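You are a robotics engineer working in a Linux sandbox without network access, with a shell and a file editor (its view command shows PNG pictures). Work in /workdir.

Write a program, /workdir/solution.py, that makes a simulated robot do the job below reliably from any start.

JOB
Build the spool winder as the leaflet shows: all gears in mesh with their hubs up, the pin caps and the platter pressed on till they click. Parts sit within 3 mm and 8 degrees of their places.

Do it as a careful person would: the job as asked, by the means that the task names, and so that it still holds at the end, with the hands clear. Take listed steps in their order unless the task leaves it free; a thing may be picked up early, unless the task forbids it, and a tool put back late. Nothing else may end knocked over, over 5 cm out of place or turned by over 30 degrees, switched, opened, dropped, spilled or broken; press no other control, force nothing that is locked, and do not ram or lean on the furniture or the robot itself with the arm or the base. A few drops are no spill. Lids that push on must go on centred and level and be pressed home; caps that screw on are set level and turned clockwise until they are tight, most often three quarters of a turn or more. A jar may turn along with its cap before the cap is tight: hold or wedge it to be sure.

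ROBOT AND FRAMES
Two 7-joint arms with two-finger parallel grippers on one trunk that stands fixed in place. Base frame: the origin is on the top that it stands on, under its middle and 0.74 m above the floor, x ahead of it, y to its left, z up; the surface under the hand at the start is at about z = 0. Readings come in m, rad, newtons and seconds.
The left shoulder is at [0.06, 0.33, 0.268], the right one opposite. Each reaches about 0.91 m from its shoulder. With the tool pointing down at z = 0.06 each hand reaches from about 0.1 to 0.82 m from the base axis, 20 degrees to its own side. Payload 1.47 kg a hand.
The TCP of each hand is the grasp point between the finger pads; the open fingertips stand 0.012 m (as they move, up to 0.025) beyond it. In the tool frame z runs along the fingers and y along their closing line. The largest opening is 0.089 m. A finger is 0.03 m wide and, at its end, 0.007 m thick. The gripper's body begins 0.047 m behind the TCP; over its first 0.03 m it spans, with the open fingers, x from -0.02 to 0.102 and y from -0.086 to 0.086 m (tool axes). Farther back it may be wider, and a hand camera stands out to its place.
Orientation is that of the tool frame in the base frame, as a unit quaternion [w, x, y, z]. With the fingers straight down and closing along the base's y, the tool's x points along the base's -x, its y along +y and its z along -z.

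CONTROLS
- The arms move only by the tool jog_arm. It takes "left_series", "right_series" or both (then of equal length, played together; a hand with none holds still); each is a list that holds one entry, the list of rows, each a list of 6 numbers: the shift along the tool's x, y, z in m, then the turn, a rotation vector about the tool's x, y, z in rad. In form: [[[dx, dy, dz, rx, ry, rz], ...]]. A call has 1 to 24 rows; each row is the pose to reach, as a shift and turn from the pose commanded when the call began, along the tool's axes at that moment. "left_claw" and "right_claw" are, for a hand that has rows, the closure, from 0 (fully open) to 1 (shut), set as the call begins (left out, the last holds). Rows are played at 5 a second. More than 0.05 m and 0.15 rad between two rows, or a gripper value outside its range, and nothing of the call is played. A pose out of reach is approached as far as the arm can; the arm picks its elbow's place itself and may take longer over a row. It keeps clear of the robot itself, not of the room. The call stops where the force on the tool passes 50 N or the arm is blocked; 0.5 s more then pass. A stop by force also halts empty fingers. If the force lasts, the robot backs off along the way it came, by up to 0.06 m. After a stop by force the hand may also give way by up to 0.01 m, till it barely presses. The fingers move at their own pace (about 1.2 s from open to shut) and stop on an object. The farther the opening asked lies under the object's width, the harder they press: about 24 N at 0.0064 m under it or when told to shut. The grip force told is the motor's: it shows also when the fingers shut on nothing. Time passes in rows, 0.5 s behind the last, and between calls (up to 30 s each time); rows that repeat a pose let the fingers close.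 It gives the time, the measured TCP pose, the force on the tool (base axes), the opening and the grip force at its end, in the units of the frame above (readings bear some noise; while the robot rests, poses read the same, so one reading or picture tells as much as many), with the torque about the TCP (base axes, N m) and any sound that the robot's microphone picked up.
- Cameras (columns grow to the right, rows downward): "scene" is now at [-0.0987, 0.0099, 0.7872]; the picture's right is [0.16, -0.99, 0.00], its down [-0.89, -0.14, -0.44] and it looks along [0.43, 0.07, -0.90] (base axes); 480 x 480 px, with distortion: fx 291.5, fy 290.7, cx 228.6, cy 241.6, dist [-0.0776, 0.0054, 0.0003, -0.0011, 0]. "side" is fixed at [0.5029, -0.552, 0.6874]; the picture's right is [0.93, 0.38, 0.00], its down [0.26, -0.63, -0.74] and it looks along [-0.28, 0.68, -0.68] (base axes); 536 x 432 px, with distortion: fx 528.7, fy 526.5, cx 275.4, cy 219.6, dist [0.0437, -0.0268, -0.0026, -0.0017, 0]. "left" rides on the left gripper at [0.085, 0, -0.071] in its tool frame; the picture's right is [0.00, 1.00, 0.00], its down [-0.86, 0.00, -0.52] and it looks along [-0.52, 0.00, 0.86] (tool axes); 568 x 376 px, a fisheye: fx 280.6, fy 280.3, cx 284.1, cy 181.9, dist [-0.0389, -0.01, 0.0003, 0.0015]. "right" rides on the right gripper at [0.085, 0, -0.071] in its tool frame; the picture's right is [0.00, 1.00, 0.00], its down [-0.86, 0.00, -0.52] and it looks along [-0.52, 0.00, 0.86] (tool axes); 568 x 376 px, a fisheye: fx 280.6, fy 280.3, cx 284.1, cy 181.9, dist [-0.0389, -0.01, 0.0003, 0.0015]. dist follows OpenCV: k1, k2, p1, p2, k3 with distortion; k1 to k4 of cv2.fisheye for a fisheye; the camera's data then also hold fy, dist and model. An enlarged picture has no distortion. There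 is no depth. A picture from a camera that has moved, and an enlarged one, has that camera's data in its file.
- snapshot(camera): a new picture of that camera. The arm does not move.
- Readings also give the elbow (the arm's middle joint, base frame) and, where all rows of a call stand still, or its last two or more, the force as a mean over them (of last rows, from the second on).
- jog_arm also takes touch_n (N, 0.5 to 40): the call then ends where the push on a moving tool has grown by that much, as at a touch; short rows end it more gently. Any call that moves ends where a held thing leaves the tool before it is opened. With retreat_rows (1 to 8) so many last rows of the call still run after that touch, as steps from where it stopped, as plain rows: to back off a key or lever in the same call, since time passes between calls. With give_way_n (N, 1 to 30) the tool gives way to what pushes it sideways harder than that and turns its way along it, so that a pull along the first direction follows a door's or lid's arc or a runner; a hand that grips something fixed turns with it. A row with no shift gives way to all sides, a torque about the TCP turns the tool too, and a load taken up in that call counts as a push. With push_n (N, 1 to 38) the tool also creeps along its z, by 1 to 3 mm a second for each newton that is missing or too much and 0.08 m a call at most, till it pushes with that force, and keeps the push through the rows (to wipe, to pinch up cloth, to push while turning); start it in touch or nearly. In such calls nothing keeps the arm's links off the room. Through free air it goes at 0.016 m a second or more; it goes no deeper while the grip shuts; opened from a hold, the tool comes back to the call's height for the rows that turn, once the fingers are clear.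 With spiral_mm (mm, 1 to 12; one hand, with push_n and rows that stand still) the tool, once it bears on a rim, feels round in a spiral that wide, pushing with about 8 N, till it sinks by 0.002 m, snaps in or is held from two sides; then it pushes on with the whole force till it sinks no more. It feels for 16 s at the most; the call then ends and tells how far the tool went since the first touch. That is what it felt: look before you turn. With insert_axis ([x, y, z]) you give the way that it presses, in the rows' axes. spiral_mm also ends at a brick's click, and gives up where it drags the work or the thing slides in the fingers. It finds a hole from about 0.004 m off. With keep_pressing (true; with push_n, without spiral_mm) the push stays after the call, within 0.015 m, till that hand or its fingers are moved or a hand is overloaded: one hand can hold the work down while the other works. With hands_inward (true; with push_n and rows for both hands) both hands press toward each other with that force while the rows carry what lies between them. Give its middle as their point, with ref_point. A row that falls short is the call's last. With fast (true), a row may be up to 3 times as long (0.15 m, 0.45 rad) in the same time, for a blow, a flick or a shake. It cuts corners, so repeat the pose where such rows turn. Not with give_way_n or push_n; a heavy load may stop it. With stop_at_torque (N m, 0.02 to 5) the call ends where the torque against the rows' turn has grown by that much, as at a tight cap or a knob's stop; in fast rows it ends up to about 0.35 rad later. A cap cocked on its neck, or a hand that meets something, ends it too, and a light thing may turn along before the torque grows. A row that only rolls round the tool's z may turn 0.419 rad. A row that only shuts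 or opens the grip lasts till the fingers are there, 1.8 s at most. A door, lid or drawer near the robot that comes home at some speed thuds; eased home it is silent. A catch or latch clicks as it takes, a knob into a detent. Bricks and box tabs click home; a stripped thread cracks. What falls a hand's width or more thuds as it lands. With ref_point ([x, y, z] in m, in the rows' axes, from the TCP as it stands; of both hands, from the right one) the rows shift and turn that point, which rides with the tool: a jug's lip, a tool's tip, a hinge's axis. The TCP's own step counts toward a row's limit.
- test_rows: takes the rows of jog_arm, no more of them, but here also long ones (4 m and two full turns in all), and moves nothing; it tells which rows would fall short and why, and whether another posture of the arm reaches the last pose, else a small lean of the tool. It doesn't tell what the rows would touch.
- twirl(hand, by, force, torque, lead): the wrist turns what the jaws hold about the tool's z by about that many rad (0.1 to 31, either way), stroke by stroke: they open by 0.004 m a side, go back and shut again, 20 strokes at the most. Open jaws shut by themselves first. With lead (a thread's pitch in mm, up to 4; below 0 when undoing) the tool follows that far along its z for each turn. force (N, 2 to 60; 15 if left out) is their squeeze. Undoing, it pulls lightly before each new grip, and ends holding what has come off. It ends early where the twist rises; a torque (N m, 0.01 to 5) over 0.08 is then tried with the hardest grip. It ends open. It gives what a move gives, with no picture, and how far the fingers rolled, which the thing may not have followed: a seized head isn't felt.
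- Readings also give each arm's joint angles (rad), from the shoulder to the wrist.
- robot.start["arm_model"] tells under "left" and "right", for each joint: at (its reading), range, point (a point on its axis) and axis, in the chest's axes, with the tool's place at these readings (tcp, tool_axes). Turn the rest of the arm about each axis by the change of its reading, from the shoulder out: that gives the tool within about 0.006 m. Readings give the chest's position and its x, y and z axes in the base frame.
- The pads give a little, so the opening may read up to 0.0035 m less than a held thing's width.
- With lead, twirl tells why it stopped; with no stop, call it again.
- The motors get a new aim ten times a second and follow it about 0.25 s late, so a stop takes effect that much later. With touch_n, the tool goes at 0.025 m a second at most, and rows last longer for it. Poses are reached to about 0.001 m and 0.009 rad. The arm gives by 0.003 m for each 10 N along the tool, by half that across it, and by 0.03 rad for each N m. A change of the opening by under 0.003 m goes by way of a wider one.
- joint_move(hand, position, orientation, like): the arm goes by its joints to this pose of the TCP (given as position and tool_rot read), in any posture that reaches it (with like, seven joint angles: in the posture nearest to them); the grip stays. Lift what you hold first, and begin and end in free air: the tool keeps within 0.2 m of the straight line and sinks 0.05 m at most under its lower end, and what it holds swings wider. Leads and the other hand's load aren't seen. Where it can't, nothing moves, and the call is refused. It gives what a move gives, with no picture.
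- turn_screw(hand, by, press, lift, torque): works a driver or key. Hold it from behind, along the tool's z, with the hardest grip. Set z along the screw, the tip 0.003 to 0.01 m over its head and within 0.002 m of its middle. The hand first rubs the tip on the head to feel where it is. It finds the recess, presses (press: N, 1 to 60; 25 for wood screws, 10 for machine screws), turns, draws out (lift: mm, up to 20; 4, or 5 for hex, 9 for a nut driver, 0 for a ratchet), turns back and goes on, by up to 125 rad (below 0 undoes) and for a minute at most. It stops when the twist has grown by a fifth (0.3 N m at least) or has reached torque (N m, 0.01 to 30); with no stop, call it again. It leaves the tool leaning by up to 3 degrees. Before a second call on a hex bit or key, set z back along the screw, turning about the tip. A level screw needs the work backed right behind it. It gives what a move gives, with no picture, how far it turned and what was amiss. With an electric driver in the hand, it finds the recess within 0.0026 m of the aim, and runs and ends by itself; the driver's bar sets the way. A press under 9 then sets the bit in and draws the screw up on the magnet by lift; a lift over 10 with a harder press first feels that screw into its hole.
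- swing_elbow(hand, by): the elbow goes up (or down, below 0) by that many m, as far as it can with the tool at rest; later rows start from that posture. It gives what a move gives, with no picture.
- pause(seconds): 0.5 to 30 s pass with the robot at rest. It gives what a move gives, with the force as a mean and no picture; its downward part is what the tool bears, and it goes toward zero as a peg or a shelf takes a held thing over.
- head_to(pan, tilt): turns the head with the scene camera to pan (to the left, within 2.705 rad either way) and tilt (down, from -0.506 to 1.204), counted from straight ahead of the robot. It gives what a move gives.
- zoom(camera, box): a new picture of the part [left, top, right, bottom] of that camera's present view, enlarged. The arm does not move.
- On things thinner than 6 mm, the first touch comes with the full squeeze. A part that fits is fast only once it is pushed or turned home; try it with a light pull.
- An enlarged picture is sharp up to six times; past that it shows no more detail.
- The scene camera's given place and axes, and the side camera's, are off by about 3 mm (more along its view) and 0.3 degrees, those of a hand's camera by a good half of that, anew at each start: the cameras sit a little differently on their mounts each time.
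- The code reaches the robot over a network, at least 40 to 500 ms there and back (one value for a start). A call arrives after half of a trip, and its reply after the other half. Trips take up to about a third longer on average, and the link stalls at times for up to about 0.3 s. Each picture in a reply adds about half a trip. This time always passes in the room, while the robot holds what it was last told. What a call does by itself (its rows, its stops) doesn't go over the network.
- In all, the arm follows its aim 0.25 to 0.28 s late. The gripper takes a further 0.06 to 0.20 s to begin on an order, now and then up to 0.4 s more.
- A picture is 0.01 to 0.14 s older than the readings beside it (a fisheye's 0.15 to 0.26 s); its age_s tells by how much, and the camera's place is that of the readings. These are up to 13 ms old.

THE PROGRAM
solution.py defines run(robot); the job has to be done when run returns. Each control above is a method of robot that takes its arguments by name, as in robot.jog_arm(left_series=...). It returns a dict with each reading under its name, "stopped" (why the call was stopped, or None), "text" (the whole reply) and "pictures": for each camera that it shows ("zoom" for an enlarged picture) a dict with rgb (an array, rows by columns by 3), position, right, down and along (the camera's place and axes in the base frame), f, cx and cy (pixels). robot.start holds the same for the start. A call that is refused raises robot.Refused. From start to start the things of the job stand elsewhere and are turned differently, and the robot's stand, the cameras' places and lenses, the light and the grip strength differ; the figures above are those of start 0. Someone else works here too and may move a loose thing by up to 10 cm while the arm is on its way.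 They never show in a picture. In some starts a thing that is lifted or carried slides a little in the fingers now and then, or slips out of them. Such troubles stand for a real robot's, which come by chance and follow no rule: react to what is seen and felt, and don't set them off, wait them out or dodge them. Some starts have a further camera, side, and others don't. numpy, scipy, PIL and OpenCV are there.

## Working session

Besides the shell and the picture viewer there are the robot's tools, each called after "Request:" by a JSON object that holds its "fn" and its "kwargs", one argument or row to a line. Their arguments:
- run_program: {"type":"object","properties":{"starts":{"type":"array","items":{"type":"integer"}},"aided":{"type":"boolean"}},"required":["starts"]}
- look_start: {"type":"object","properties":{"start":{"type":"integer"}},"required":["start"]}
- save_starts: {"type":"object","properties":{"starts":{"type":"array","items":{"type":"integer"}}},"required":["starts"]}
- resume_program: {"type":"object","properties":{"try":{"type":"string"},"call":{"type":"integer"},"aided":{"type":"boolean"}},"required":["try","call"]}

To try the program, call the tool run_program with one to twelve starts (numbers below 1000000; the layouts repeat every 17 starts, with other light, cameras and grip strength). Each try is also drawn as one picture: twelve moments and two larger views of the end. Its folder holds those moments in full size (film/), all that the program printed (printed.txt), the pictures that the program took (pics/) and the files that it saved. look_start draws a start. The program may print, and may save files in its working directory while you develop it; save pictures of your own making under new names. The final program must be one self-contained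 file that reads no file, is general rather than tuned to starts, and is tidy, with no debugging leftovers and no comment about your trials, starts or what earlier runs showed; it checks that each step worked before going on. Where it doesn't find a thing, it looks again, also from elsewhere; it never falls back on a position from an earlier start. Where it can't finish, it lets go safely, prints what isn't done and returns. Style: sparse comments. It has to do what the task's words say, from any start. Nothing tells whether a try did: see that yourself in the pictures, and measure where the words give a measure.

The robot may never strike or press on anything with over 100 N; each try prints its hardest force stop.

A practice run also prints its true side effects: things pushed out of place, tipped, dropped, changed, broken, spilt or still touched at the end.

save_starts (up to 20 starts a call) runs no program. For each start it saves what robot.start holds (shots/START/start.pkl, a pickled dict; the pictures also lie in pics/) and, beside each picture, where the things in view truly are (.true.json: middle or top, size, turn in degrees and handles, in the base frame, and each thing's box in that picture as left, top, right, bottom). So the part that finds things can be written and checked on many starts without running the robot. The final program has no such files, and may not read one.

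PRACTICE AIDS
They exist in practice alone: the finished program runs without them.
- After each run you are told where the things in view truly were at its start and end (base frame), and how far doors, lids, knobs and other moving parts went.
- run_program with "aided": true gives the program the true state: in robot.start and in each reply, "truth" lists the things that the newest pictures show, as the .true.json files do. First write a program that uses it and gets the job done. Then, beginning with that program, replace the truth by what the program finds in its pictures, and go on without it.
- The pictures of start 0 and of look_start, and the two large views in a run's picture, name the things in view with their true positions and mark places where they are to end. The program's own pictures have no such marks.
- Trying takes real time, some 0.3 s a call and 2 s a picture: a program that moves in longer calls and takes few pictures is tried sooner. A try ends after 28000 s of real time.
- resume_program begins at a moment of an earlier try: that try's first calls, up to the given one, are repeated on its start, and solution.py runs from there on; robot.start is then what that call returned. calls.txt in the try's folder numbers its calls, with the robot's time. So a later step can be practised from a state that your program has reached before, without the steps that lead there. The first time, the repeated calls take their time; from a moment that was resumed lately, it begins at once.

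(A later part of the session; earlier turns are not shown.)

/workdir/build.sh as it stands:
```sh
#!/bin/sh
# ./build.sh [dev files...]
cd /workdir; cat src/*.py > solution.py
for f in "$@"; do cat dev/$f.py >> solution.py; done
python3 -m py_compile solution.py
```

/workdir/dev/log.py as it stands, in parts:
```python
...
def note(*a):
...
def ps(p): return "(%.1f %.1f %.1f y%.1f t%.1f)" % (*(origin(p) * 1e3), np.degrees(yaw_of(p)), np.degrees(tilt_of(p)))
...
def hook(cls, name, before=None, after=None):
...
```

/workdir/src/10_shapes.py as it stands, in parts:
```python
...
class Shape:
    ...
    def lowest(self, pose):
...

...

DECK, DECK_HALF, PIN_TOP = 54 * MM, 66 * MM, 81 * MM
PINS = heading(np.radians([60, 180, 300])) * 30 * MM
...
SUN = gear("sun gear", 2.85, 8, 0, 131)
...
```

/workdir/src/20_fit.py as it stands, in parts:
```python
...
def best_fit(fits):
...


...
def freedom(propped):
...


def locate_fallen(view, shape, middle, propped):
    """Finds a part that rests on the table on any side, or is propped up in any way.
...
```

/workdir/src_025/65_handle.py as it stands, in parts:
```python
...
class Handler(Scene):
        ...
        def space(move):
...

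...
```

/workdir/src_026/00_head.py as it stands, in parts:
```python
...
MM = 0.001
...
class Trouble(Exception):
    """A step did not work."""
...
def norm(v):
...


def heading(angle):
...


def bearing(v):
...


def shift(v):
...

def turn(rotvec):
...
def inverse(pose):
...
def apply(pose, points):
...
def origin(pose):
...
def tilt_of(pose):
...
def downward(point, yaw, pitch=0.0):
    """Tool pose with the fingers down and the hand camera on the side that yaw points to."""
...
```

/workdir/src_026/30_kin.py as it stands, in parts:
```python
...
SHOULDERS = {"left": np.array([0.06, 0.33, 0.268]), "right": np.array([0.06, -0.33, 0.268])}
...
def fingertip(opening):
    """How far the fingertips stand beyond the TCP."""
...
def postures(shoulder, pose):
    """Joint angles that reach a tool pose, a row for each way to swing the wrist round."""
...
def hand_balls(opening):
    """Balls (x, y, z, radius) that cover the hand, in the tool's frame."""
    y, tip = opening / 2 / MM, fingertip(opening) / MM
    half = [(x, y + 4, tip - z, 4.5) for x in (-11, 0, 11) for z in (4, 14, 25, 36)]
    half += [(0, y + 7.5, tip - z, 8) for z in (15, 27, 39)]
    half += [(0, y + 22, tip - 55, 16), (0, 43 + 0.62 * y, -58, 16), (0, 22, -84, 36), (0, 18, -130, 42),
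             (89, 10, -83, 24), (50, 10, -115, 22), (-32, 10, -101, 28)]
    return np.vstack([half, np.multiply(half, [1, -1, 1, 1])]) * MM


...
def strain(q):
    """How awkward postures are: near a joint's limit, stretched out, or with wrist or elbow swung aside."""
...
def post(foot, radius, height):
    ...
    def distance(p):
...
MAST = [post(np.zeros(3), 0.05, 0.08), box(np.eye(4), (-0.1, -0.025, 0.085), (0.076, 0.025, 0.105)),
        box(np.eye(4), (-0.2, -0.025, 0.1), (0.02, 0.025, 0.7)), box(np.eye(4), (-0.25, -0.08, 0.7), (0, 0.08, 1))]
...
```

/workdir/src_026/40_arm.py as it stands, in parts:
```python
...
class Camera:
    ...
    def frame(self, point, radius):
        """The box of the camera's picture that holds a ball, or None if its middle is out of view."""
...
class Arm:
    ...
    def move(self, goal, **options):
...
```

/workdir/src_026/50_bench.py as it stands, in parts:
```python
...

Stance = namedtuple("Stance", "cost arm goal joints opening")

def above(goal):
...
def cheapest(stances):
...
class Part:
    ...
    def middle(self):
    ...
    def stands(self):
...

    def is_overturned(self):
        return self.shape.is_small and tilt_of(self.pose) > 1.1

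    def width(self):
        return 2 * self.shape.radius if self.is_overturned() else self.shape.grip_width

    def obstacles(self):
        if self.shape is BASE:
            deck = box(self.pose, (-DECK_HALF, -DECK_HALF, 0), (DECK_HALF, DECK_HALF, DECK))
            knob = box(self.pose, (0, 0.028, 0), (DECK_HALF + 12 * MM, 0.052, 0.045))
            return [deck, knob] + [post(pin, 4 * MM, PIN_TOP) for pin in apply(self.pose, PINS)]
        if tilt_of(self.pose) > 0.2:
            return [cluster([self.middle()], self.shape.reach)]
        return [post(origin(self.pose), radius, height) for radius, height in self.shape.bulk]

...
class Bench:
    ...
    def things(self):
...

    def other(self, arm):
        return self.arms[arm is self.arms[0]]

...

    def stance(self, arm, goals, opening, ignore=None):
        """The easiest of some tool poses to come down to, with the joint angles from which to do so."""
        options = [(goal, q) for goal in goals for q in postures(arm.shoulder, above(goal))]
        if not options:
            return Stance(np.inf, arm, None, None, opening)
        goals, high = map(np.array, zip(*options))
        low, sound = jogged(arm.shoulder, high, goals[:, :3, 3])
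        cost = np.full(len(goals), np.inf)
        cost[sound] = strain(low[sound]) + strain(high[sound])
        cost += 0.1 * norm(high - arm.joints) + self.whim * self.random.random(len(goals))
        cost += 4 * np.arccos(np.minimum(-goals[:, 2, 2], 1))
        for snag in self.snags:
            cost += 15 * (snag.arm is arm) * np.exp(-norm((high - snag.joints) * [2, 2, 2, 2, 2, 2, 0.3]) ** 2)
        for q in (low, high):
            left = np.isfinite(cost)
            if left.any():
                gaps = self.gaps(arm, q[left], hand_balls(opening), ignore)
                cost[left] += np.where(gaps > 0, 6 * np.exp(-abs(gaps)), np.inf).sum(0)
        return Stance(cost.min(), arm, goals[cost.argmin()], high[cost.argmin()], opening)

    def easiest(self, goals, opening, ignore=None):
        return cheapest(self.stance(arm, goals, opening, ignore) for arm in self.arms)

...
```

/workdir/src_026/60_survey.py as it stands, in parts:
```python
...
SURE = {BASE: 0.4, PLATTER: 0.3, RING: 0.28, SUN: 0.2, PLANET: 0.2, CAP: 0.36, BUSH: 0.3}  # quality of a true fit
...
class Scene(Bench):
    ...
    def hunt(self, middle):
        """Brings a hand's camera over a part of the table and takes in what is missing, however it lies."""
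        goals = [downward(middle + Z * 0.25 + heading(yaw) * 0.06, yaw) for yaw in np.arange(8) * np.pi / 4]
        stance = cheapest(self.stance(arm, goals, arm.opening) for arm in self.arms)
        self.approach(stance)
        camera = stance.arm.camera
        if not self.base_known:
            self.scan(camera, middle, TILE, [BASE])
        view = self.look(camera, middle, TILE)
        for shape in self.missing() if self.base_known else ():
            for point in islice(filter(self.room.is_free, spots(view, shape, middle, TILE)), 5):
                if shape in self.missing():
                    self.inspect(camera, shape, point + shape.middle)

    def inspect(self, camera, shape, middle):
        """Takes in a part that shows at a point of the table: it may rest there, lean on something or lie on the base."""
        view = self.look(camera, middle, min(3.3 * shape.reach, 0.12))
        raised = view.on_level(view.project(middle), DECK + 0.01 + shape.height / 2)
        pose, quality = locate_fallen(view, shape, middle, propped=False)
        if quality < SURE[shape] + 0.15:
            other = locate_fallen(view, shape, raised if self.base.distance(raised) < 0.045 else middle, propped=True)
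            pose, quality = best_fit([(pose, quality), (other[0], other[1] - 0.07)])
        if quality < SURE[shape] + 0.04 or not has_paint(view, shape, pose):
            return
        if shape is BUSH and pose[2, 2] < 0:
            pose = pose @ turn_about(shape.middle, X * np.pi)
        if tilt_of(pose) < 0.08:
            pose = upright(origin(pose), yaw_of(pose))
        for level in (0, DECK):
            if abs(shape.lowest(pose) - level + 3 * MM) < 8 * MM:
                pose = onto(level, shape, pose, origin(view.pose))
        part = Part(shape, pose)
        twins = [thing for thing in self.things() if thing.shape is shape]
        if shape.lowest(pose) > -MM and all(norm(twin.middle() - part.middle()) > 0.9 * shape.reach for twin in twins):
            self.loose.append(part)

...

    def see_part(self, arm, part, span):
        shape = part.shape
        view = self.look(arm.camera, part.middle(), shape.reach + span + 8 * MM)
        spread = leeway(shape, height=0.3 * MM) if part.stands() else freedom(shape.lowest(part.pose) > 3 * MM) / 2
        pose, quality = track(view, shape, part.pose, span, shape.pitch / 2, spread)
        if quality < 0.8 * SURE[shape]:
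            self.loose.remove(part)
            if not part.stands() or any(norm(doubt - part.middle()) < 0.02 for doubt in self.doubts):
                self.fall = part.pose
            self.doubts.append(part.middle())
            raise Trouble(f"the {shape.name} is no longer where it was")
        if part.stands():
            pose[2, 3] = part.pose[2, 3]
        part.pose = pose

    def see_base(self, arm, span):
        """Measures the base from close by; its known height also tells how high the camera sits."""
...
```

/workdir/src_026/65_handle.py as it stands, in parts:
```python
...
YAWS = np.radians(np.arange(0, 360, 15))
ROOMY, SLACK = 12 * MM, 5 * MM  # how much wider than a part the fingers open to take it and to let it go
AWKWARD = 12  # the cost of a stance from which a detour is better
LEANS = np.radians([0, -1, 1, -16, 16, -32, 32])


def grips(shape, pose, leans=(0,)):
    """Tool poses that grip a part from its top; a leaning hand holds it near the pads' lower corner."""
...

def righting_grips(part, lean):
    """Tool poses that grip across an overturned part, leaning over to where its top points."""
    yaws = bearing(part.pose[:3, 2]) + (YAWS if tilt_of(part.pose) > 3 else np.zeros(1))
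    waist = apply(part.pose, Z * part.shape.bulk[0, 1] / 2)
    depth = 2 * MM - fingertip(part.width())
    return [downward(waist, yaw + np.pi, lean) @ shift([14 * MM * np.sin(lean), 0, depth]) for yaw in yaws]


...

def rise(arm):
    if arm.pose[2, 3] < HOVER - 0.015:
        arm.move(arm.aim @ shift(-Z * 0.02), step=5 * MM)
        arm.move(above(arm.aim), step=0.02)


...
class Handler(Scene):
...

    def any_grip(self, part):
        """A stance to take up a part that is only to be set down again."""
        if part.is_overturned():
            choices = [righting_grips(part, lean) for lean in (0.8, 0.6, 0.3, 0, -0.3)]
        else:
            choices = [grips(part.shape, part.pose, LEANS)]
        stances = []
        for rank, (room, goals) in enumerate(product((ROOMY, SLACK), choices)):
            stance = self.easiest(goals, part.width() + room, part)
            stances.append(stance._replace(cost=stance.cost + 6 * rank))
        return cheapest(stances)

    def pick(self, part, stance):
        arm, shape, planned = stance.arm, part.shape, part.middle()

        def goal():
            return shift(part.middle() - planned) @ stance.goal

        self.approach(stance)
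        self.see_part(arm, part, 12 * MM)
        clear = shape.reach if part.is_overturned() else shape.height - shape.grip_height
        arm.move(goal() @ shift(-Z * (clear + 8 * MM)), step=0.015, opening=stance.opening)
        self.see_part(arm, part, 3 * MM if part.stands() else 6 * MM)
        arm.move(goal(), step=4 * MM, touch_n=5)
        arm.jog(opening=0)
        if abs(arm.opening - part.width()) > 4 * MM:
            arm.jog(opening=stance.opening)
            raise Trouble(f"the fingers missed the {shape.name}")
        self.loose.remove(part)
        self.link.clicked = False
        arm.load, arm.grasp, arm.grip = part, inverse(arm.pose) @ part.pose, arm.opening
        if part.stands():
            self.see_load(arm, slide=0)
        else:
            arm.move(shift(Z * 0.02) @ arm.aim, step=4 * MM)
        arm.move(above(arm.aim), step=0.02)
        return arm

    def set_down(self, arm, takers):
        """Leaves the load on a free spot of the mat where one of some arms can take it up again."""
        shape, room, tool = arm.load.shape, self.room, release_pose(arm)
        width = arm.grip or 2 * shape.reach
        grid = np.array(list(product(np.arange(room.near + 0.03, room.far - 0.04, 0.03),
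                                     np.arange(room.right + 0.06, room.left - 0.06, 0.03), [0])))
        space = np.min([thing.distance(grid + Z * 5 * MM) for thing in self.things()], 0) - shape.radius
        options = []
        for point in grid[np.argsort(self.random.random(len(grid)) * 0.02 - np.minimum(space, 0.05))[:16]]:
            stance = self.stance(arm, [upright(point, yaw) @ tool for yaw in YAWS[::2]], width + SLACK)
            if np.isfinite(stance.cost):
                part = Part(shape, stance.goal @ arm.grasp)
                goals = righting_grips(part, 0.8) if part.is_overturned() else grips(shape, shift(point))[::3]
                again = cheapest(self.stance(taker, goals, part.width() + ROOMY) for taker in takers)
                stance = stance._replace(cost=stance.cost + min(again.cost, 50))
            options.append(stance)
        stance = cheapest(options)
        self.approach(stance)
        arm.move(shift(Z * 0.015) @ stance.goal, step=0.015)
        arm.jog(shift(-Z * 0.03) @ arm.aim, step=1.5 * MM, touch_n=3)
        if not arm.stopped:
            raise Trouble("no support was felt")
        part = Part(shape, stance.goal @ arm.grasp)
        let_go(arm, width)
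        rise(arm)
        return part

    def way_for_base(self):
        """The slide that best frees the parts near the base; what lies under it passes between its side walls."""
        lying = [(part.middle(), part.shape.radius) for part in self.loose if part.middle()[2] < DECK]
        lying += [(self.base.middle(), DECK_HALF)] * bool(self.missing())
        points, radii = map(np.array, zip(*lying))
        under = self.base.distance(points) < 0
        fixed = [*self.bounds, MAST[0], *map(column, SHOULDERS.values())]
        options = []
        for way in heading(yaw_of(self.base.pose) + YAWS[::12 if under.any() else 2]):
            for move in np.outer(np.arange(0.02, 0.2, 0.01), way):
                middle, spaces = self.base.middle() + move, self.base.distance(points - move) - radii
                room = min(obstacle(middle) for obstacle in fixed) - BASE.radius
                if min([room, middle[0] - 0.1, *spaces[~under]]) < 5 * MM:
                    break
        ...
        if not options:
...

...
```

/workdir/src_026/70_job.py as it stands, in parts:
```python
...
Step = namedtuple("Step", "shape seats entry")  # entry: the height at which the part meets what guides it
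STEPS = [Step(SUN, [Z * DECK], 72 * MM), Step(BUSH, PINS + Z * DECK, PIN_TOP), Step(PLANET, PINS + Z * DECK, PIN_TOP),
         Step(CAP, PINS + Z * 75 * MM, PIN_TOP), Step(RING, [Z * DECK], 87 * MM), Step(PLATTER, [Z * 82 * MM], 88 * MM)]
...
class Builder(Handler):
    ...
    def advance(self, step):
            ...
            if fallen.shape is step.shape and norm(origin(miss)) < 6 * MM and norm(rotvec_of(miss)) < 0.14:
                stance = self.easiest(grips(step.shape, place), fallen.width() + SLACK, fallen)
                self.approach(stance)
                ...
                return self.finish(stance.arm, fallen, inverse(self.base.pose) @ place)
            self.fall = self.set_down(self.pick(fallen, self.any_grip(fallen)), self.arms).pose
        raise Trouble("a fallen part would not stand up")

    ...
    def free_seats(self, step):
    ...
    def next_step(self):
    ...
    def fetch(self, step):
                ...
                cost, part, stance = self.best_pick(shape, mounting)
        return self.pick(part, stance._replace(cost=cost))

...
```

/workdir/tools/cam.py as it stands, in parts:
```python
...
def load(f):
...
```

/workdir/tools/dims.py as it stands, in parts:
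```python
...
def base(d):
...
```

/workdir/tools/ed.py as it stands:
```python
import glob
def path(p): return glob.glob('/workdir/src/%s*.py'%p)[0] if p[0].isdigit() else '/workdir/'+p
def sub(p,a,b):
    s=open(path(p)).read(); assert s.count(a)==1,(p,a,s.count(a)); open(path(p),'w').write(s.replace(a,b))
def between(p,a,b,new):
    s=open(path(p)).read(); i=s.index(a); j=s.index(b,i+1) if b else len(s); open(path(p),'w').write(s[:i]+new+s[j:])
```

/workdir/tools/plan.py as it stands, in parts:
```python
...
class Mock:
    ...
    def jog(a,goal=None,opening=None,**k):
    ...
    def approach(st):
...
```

```bash
cd /workdir/tools && python3 - <<'E'
from ed import *
sub('30','''    """Balls (x, y, z, radius) that cover the hand, in the tool's frame."""
''','''    """Balls (x, y, z, radius), in the tool's frame, that cover the hand and the way its pads have come."""
''')
sub('30','''    half = [(x, y + 4, tip - z, 4.5) for x in (-11, 0, 11) for z in (4, 14, 25, 36)]
''','''    half = [(x, y + 4, tip - z, 4.5) for x, z in [(-4, 4), (4, 4), *product((-11, 11), range(4, 47, 7))]]
''')
sub('50','''Stance = namedtuple("Stance", "cost arm goal joints opening")''','''Stance = namedtuple("Stance", "cost arm goal joints opening width", defaults=[0])''')
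sub('50','''    def is_overturned(self):
        return self.shape.is_small and tilt_of(self.pose) > 1.1

    def width(self):
        return 2 * self.shape.radius if self.is_overturned() else self.shape.grip_width
''','''    def is_propped(self):
        return min(abs(self.shape.lowest(self.pose) - level) for level in (0, DECK)) > 3 * MM
''')
sub('50','''            return [deck, knob] + [post(pin, 4 * MM, PIN_TOP) for pin in apply(self.pose, PINS)]''',
'''            pins = [post(pin, 4 * MM, PIN_TOP) for pin in apply(self.pose, PINS)]
            return [deck, knob, post(origin(self.pose), 2.5 * MM, SHAFT_TOP), *pins]''')
sub('10','DECK, DECK_HALF, PIN_TOP = 54 * MM, 66 * MM, 81 * MM','DECK, DECK_HALF, SHAFT_TOP, PIN_TOP = 54 * MM, 66 * MM, 72 * MM, 81 * MM')
sub('70','Step(SUN, [Z * DECK], 72 * MM)','Step(SUN, [Z * DECK], SHAFT_TOP)')
sub('50','''    def stance(self, arm, goals, opening, ignore=None):''','''    def stance(self, arm, goals, opening, ignore=None, surcharge=lambda goal: 0.0):''')
sub('50','''        options = [(goal, q) for goal in goals for q in postures(arm.shoulder, above(goal))]''',
'''        options = [(goal, surcharge(goal), q) for goal in goals for q in postures(arm.shoulder, above(goal))]''')
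sub('50','''        goals, high = map(np.array, zip(*options))''','''        goals, cost, high = map(np.array, zip(*options))''')
sub('50','''        cost = np.full(len(goals), np.inf)
        cost[sound] = strain(low[sound]) + strain(high[sound])
''','''        cost[~sound] = np.inf
        cost[sound] += strain(low[sound]) + strain(high[sound])
''')
sub('50','''[2, 2, 2, 2, 2, 2, 0.3]) ** 2)
''','''[2, 2, 2, 2, 2, 2, 0.3]) ** 2)
            cost += 10 * np.exp(-5 * ((goals - snag.goal) ** 2).sum((1, 2)))
''')
sub('50','''    def easiest(self, goals, opening, ignore=None):
        return cheapest(self.stance(arm, goals, opening, ignore) for arm in self.arms)''','''    def easiest(self, *task):
        return cheapest(self.stance(arm, *task) for arm in self.arms)''')

sub('60','''        camera = stance.arm.camera
        if not self.base_known:
''','''        camera = stance.arm.camera
        if self.base_known and norm(origin(self.base.pose) - middle) < 0.1:
            with suppress(Trouble):
                self.see_base(stance.arm, 10 * MM)
        if not self.base_known:
''')
sub('60','''        if quality < SURE[shape] + 0.15:
            other = locate_fallen(view, shape, raised if self.base.distance(raised) < 0.045 else middle, propped=True)
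            pose, quality = best_fit([(pose, quality), (other[0], other[1] - 0.07)])
''','''        on_base = self.base.distance(raised) < 0.045
        if quality < SURE[shape] + 0.15 and (on_base or self.space(middle) < 2 * shape.reach):
            other = locate_fallen(view, shape, raised if on_base else middle, propped=True)
            if self.space(apply(other[0], shape.middle)) < shape.reach + 0.01:
                pose, quality = best_fit([(pose, quality), (other[0], other[1] - 0.07)])
''')
sub('50','''    def other(self, arm):''','''    def space(self, points, ignore=None):
        return np.min([thing.distance(points) for thing in self.things() if thing is not ignore], 0)

    def other(self, arm):''')
sub('60','''freedom(shape.lowest(part.pose) > 3 * MM) / 2''','''freedom(part.is_propped()) / 2''')
sub('60','''            self.loose.remove(part)
            if not part.stands() or any(norm(doubt - part.middle()) < 0.02 for doubt in self.doubts):
                self.fall = part.pose
            self.doubts.append(part.middle())
''','''            self.forget(part)
''')
sub('60','''    def see_part(self''','''    def forget(self, part):
        """Has a part looked for anew; from close by if it has fallen or was sought there in vain before."""
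        self.loose.remove(part)
        if not part.stands() or any(norm(doubt - part.middle()) < 0.02 for doubt in self.doubts):
            self.fall = part.pose
        self.doubts.append(part.middle())

    def see_part(self''')

sub('65','''LEANS = np.radians([0, -1, 1, -16, 16, -32, 32])
''','''LEANS = np.radians([0, -1, 1, -16, 16, -32, 32])
LEAN_BACK = 0.62  # as far as the hand can lean toward its camera over the table
PINCHES = [(0.8, 10), (0.6, 10), (0.3, 11), (0, 11), (0, 0), (0, -11), (-0.3, -11), (-0.55, -10)]  # lean, mm off middle
''')
between('65','def righting_grips','def rise(','''def holds(part):
    """Widths of a part, each with tool poses that grip it so: from its top, across it or from end to end."""
    shape, axis = part.shape, part.pose[:3, 2]
    if tilt_of(part.pose) < 1.1:
        yield shape.grip_width, grips(shape, part.pose, LEANS)
    if tilt_of(part.pose) > 0.3 and shape.is_small:
        yaws = YAWS + bearing(axis)
        skew = abs(heading(yaws + np.pi / 2) @ axis)
        for width, height, fitting in ((2 * shape.radius, shape.bulk[0, 1], skew < 0.45), (shape.height, shape.height, skew > 0.97)):
            yield width, [downward(apply(part.pose, Z * height / 2), yaw, lean) @ shift([aside * MM, 0, 2 * MM - fingertip(width)])
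                          for yaw, (lean, aside) in product(yaws[fitting], PINCHES)]


def landing(shape, grasp):
    """The tilt at which a load comes to rest once the hand has turned it as far toward upright as it can."""
    return min(shape.rests, key=lambda rest: abs(np.pi - tilt_of(grasp) - LEAN_BACK + 0.2 - rest))


def release_pose(arm):
    """The tool pose that leaves the load at the origin, as upright and as low as the hand can bring it."""
    shape, tool, balls = arm.load.shape, inverse(arm.grasp), hand_balls(arm.grip)
    axis = np.cross(Z, tool[:3, 2] + 1e-6 * tool[:3, 0])
    tool = turn(axis / norm(axis) * max(np.pi - tilt_of(tool) - LEAN_BACK, landing(shape, arm.grasp))) @ tool
    tips = (apply(tool, balls[:, :3])[:, 2] - balls[:, 3]).min() - 2.5 * MM
    return shift(-Z * min(shape.lowest(tool @ arm.grasp), tips)) @ tool


''')
between('65','    def any_grip','    def pick(','''    def any_grip(self, part):
        """A stance to take up a part that is only to be set down again, nearer to upright if it has fallen."""
        def surcharge(goal):
            grasp = inverse(goal) @ part.pose
            futile = landing(part.shape, grasp) > max(tilt_of(part.pose) - 0.3, 0)
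            return 14 * futile + 30 * abs(grasp[1, 2]) * norm(grasp[::2, 2]) + 200 * abs(grasp[0, 3])

        stances = []
        for (width, goals), room in product(holds(part), (ROOMY, SLACK)):
            stance = self.easiest(goals, width + room, part, surcharge)
            stances.append(stance._replace(cost=stance.cost + 12 * (room == SLACK), width=width))
        return cheapest(stances)

''')
sub('65','''        clear = shape.reach if part.is_overturned() else shape.height - shape.grip_height
''','''        clear = shape.reach if shape.is_small and not part.stands() else shape.height - shape.grip_height
''')
sub('65','''        if abs(arm.opening - part.width()) > 4 * MM:
            arm.jog(opening=stance.opening)
''','''        if abs(arm.opening - stance.width) > 4 * MM:
            self.forget(part)
            arm.jog(opening=stance.opening)
''')
sub('65','''        space = np.min([thing.distance(grid + Z * 5 * MM) for thing in self.things()], 0) - shape.radius
''','''        space = self.space(grid + Z * 5 * MM) - shape.radius
''')
sub('65','''                part = Part(shape, stance.goal @ arm.grasp)
                goals = righting_grips(part, 0.8) if part.is_overturned() else grips(shape, shift(point))[::3]
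                again = cheapest(self.stance(taker, goals, part.width() + ROOMY) for taker in takers)
''','''                left, goals = stance.goal @ arm.grasp, grips(shape, shift(point))[::3]
                if landing(shape, arm.grasp):
                    goals = [downward(point + Z * 0.03, bearing(-left[:3, 2]), PINCHES[0][0])]
                again = cheapest(self.stance(taker, goals, width + ROOMY) for taker in takers)
''')
sub('65','''    def way_for_base(self):''','''    def recover(self, part):
        """Sets a fallen part down in the open, or draws it there with shut fingers if they cannot get round it."""
        shape, grip = part.shape, self.any_grip(part)
        top = part.middle() * (1, 1, 2) + Z * (fingertip(0) - shape.lowest(part.pose))
        goals = [downward(top, yaw) @ shift(X * aside * MM) for yaw, aside in product(YAWS, (-10, 0, 10))]
        rake = self.easiest(goals, 0, part)
        if grip.cost < rake.cost + 50 or not shape.is_small:
            self.fall = self.set_down(self.pick(part, grip), self.arms).pose
            return
        self.approach(rake)
        arm, planned = rake.arm, part.middle()
        self.see_part(arm, part, 12 * MM)
        moves = heading(YAWS) * 0.02
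        ways = np.array([part.middle() + moves / 4, part.middle() + moves, origin(rake.goal) - Z * 0.02 + moves])
        obstacles = [*self.bounds, *MAST, *map(column, SHOULDERS.values())]
        obstacles += [obstacle for thing in self.things() if thing is not part for obstacle in thing.obstacles()]
        crowding = sum(np.exp(-obstacle(ways) / 0.01).sum(0) for obstacle in obstacles)
        arm.move(shift(part.middle() - planned + Z * 0.01) @ rake.goal, step=8 * MM, opening=0, touch_n=5)
        self.forget(part)
        arm.jog(shift(-Z * 0.015) @ arm.aim, step=1.5 * MM, touch_n=3)
        arm.jog(shift(moves[crowding.argmin()]) @ arm.aim, step=MM, push_n=3)
        rise(arm)

    def way_for_base(self):''')
sub('70','fallen.width() + SLACK, fallen)','step.shape.grip_width + SLACK, fallen)')
sub('70','''            self.fall = self.set_down(self.pick(fallen, self.any_grip(fallen)), self.arms).pose
''','''            self.recover(fallen)
''')
sub('70','stance._replace(cost=cost))','stance._replace(cost=cost, width=shape.grip_width))')
E
cd .. && grep -n "width()\|is_overturned\|righting" src/*.py; cat tools/plan.py; ./build.sh log drop
```

```text
# kinematic mock: runs the real job logic with perfect sight
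import sys; sys.path[:0]=['/workdir/tools']
from lib import *
import lib
class Mock:
    Refused=KeyError
    def __init__(s,n): s.start=pickle.load(open(f'/workdir/shots/{n}/start.pkl','rb'))
def one(n):
    b=Builder(Link(Mock(n))); log=[]; N=[0]
    def swing(a,q): a.joints=np.array(q); a.aim=a.pose=tool_pose(a.shoulder,a.joints); N[0]+=1
    def jog(a,goal=None,opening=None,**k):
        if goal is not None: a.aim=a.pose=goal
        if opening is not None: a.opening=opening or b.next_step().shape.grip_width
        b.link.clicked=a.stopped=True
    Arm.swing=swing; Arm.jog=jog
    b.see_part=b.see_base=b.see_load=lambda *a,**k:None
    b.finish=lambda a,p,seat:(rise(a),b.fitted.append(Part(p.shape,seat)))
    b.stand_back()
    for sh,p in true_parts(n):
        if sh is BASE: b.base=Part(sh,p); b.base_known=True
        else: b.loose.append(Part(sh,p))
    T={t['name']:t for t in truth(n)}; L=T['spool winder leaflet']; c=L['centre']; dy=round((c[1]-.111)/.05)*.05; dx=round((c[0]-.592)/.05)*.05
    class R: near,far,right,left=.177+dx,.477+dx,-.24+dy,.425+dy
    b.room=R; fx=c[0]-.0965-.21*abs(np.cos(np.radians(L['yaw'])))
    b.bounds=[enclosure((-.45,-.8,-1),(R.far+.19,.485+dy,2)),box(np.eye(4), (R.far, -2, 0), (2, R.right - 0.15, 0.33)),box(np.eye(4), (R.near, -2, 0), (2, R.right - 0.2, 0.1)),leaflet(np.array([[fx,c[1]-.22,0],[fx,c[1]+.22,0]])),box(np.eye(4),(.19+dx,-1,0),(.42+dx,-.315+dy,.04))]
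    ap=b.approach
    def approach(st):
        k=N[0]; log.append('%s%s%.0f'%('>' if st.arm.load else ' '+b.next_step().shape.name.split()[-1 if b.next_step().shape is CAP else 0][:4]+':',st.arm.side[0].upper(),st.cost))
        ap(st); lean=180-np.degrees(tilt_of(st.goal))
        log[-1]+=('/%.0f'%lean if lean>1 else '')+('q%.1f'%st.joints[4] if abs(st.joints[4])>.6 else '')+('(%d)'%(N[0]-k) if N[0]-k>3 else '')
    b.approach=approach; t=time.time()
    try:
        while step:=b.next_step(): b.advance(step)
    except Trouble as e: log.append(' !!! %s %s'%(e,[origin(p.pose)[:2] for p in b.loose if p.shape is step.shape]))
    return '%d %.0fs'%(n,time.time()-t)+''.join(log)
if __name__=='__main__':
    from multiprocessing import Pool
    for r in Pool(2).imap(one,list(map(int,sys.argv[1:])) or range(17)): print(r,flush=True)
```

```bash
cd /workdir && cat > dev/drop2.py <<'E'


# ======== dev: many injected drops of small parts, some forced rakes
PLAN = {}
def plan(b):
    if not PLAN:
        rng = PLAN["rng"] = np.random.default_rng(int(abs(b.base.pose[0, 3]) * 1e7))
        for st in STEPS[:4]:
            for k in range(len(st.seats)):
                if rng.random() < .6: PLAN[st.shape, k + 1] = rng.choice(["base", "base", "base", "table"])
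    return PLAN
def inject(b, arm, where):
    step = b.next_step(); key = step.shape, len(b.free_seats(step))
    if arm.load and arm.load.shape is step.shape and plan(b).get(key) == where:
        del PLAN[key]; load, arm.load = arm.load, None; rng = PLAN["rng"]
        arm.move(shift([*rng.uniform(-.012, .012, 2), -rng.uniform(.02, .045)]) @ arm.aim @ turn(Y * rng.uniform(-.3, .3)))
        arm.jog(opening=arm.grip + .02, rest=3)
        arm.load, arm.grip, arm.stopped = load, 0, "x"; PLAN["rake"] = rng.random() < .25
        raise Trouble("INJECTED")
hook(Builder, "line_up", lambda s, arm, *a: inject(s, arm, "base"))
hook(Builder, "mount", lambda s, arm, *a: inject(s, arm, "table"))
_any = Builder.any_grip
def any_grip(s, part):
    st = _any(s, part); note("== any_grip", part.shape.name, ps(part.pose), "%.1f w%.0f o%.0f" % (st.cost, st.width * 1e3, st.opening * 1e3), "RAKE" * bool(PLAN.get("rake")))
    return st._replace(cost=1e3) if PLAN.pop("rake", 0) and not part.stands() and st.cost < 1e3 else st
Builder.any_grip = any_grip
E
./build.sh log drop2 && cd tools && time python3 plan.py 0 3 5 11
```

```text
0 8s sun:L4>L4 bush:R9(4)>R6 bush:R14>R6 bush:L6/16>L3/16 bush:R7>R7 plan:R5>R4 plan:R5>R4 plan:L6>L7 cap:R7>R3 cap:R7>R3 cap:R11>R4 ring:R4>R2 plat:L5>L2
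3 6s sun:R10(5)>R8 bush:L8>L6 bush:L9>L7 bush:R10>R9 plan:L5>L5 plan:L7>L8 plan:R9>R9 cap:L7>L4 cap:L8>L5 cap:R9>R6 ring:L6(4)>L2 plat:L8>L3
5 13s sun:L3>L5 bush:L6>L6 bush:L7>L6 bush:L11>L6 plan:L5>L6 plan:R5/16(5)>R2/16 plan:L5>L5 plan:R3>R1 plan:L5>L6 cap:L7>L4 cap:R7/16(4)>R7/16 cap:L7>L4 cap:R7/16(4)>R7/16 cap:L7>L4 ring:L10q-2.7(9)>L2(9) plat:L1>L1
11 6s sun:R11(4)>R3 bush:R7>R6 bush:R8>R6 bush:L14>L7 plan:R5>R6 plan:L6>L7 plan:R6>R5 cap:R7>R4 cap:R7>R4 cap:R8>R4 ring:L8>L2 plat:L2>L2
real	0m19.552s
user	0m32.592s
sys	0m0.352s
```

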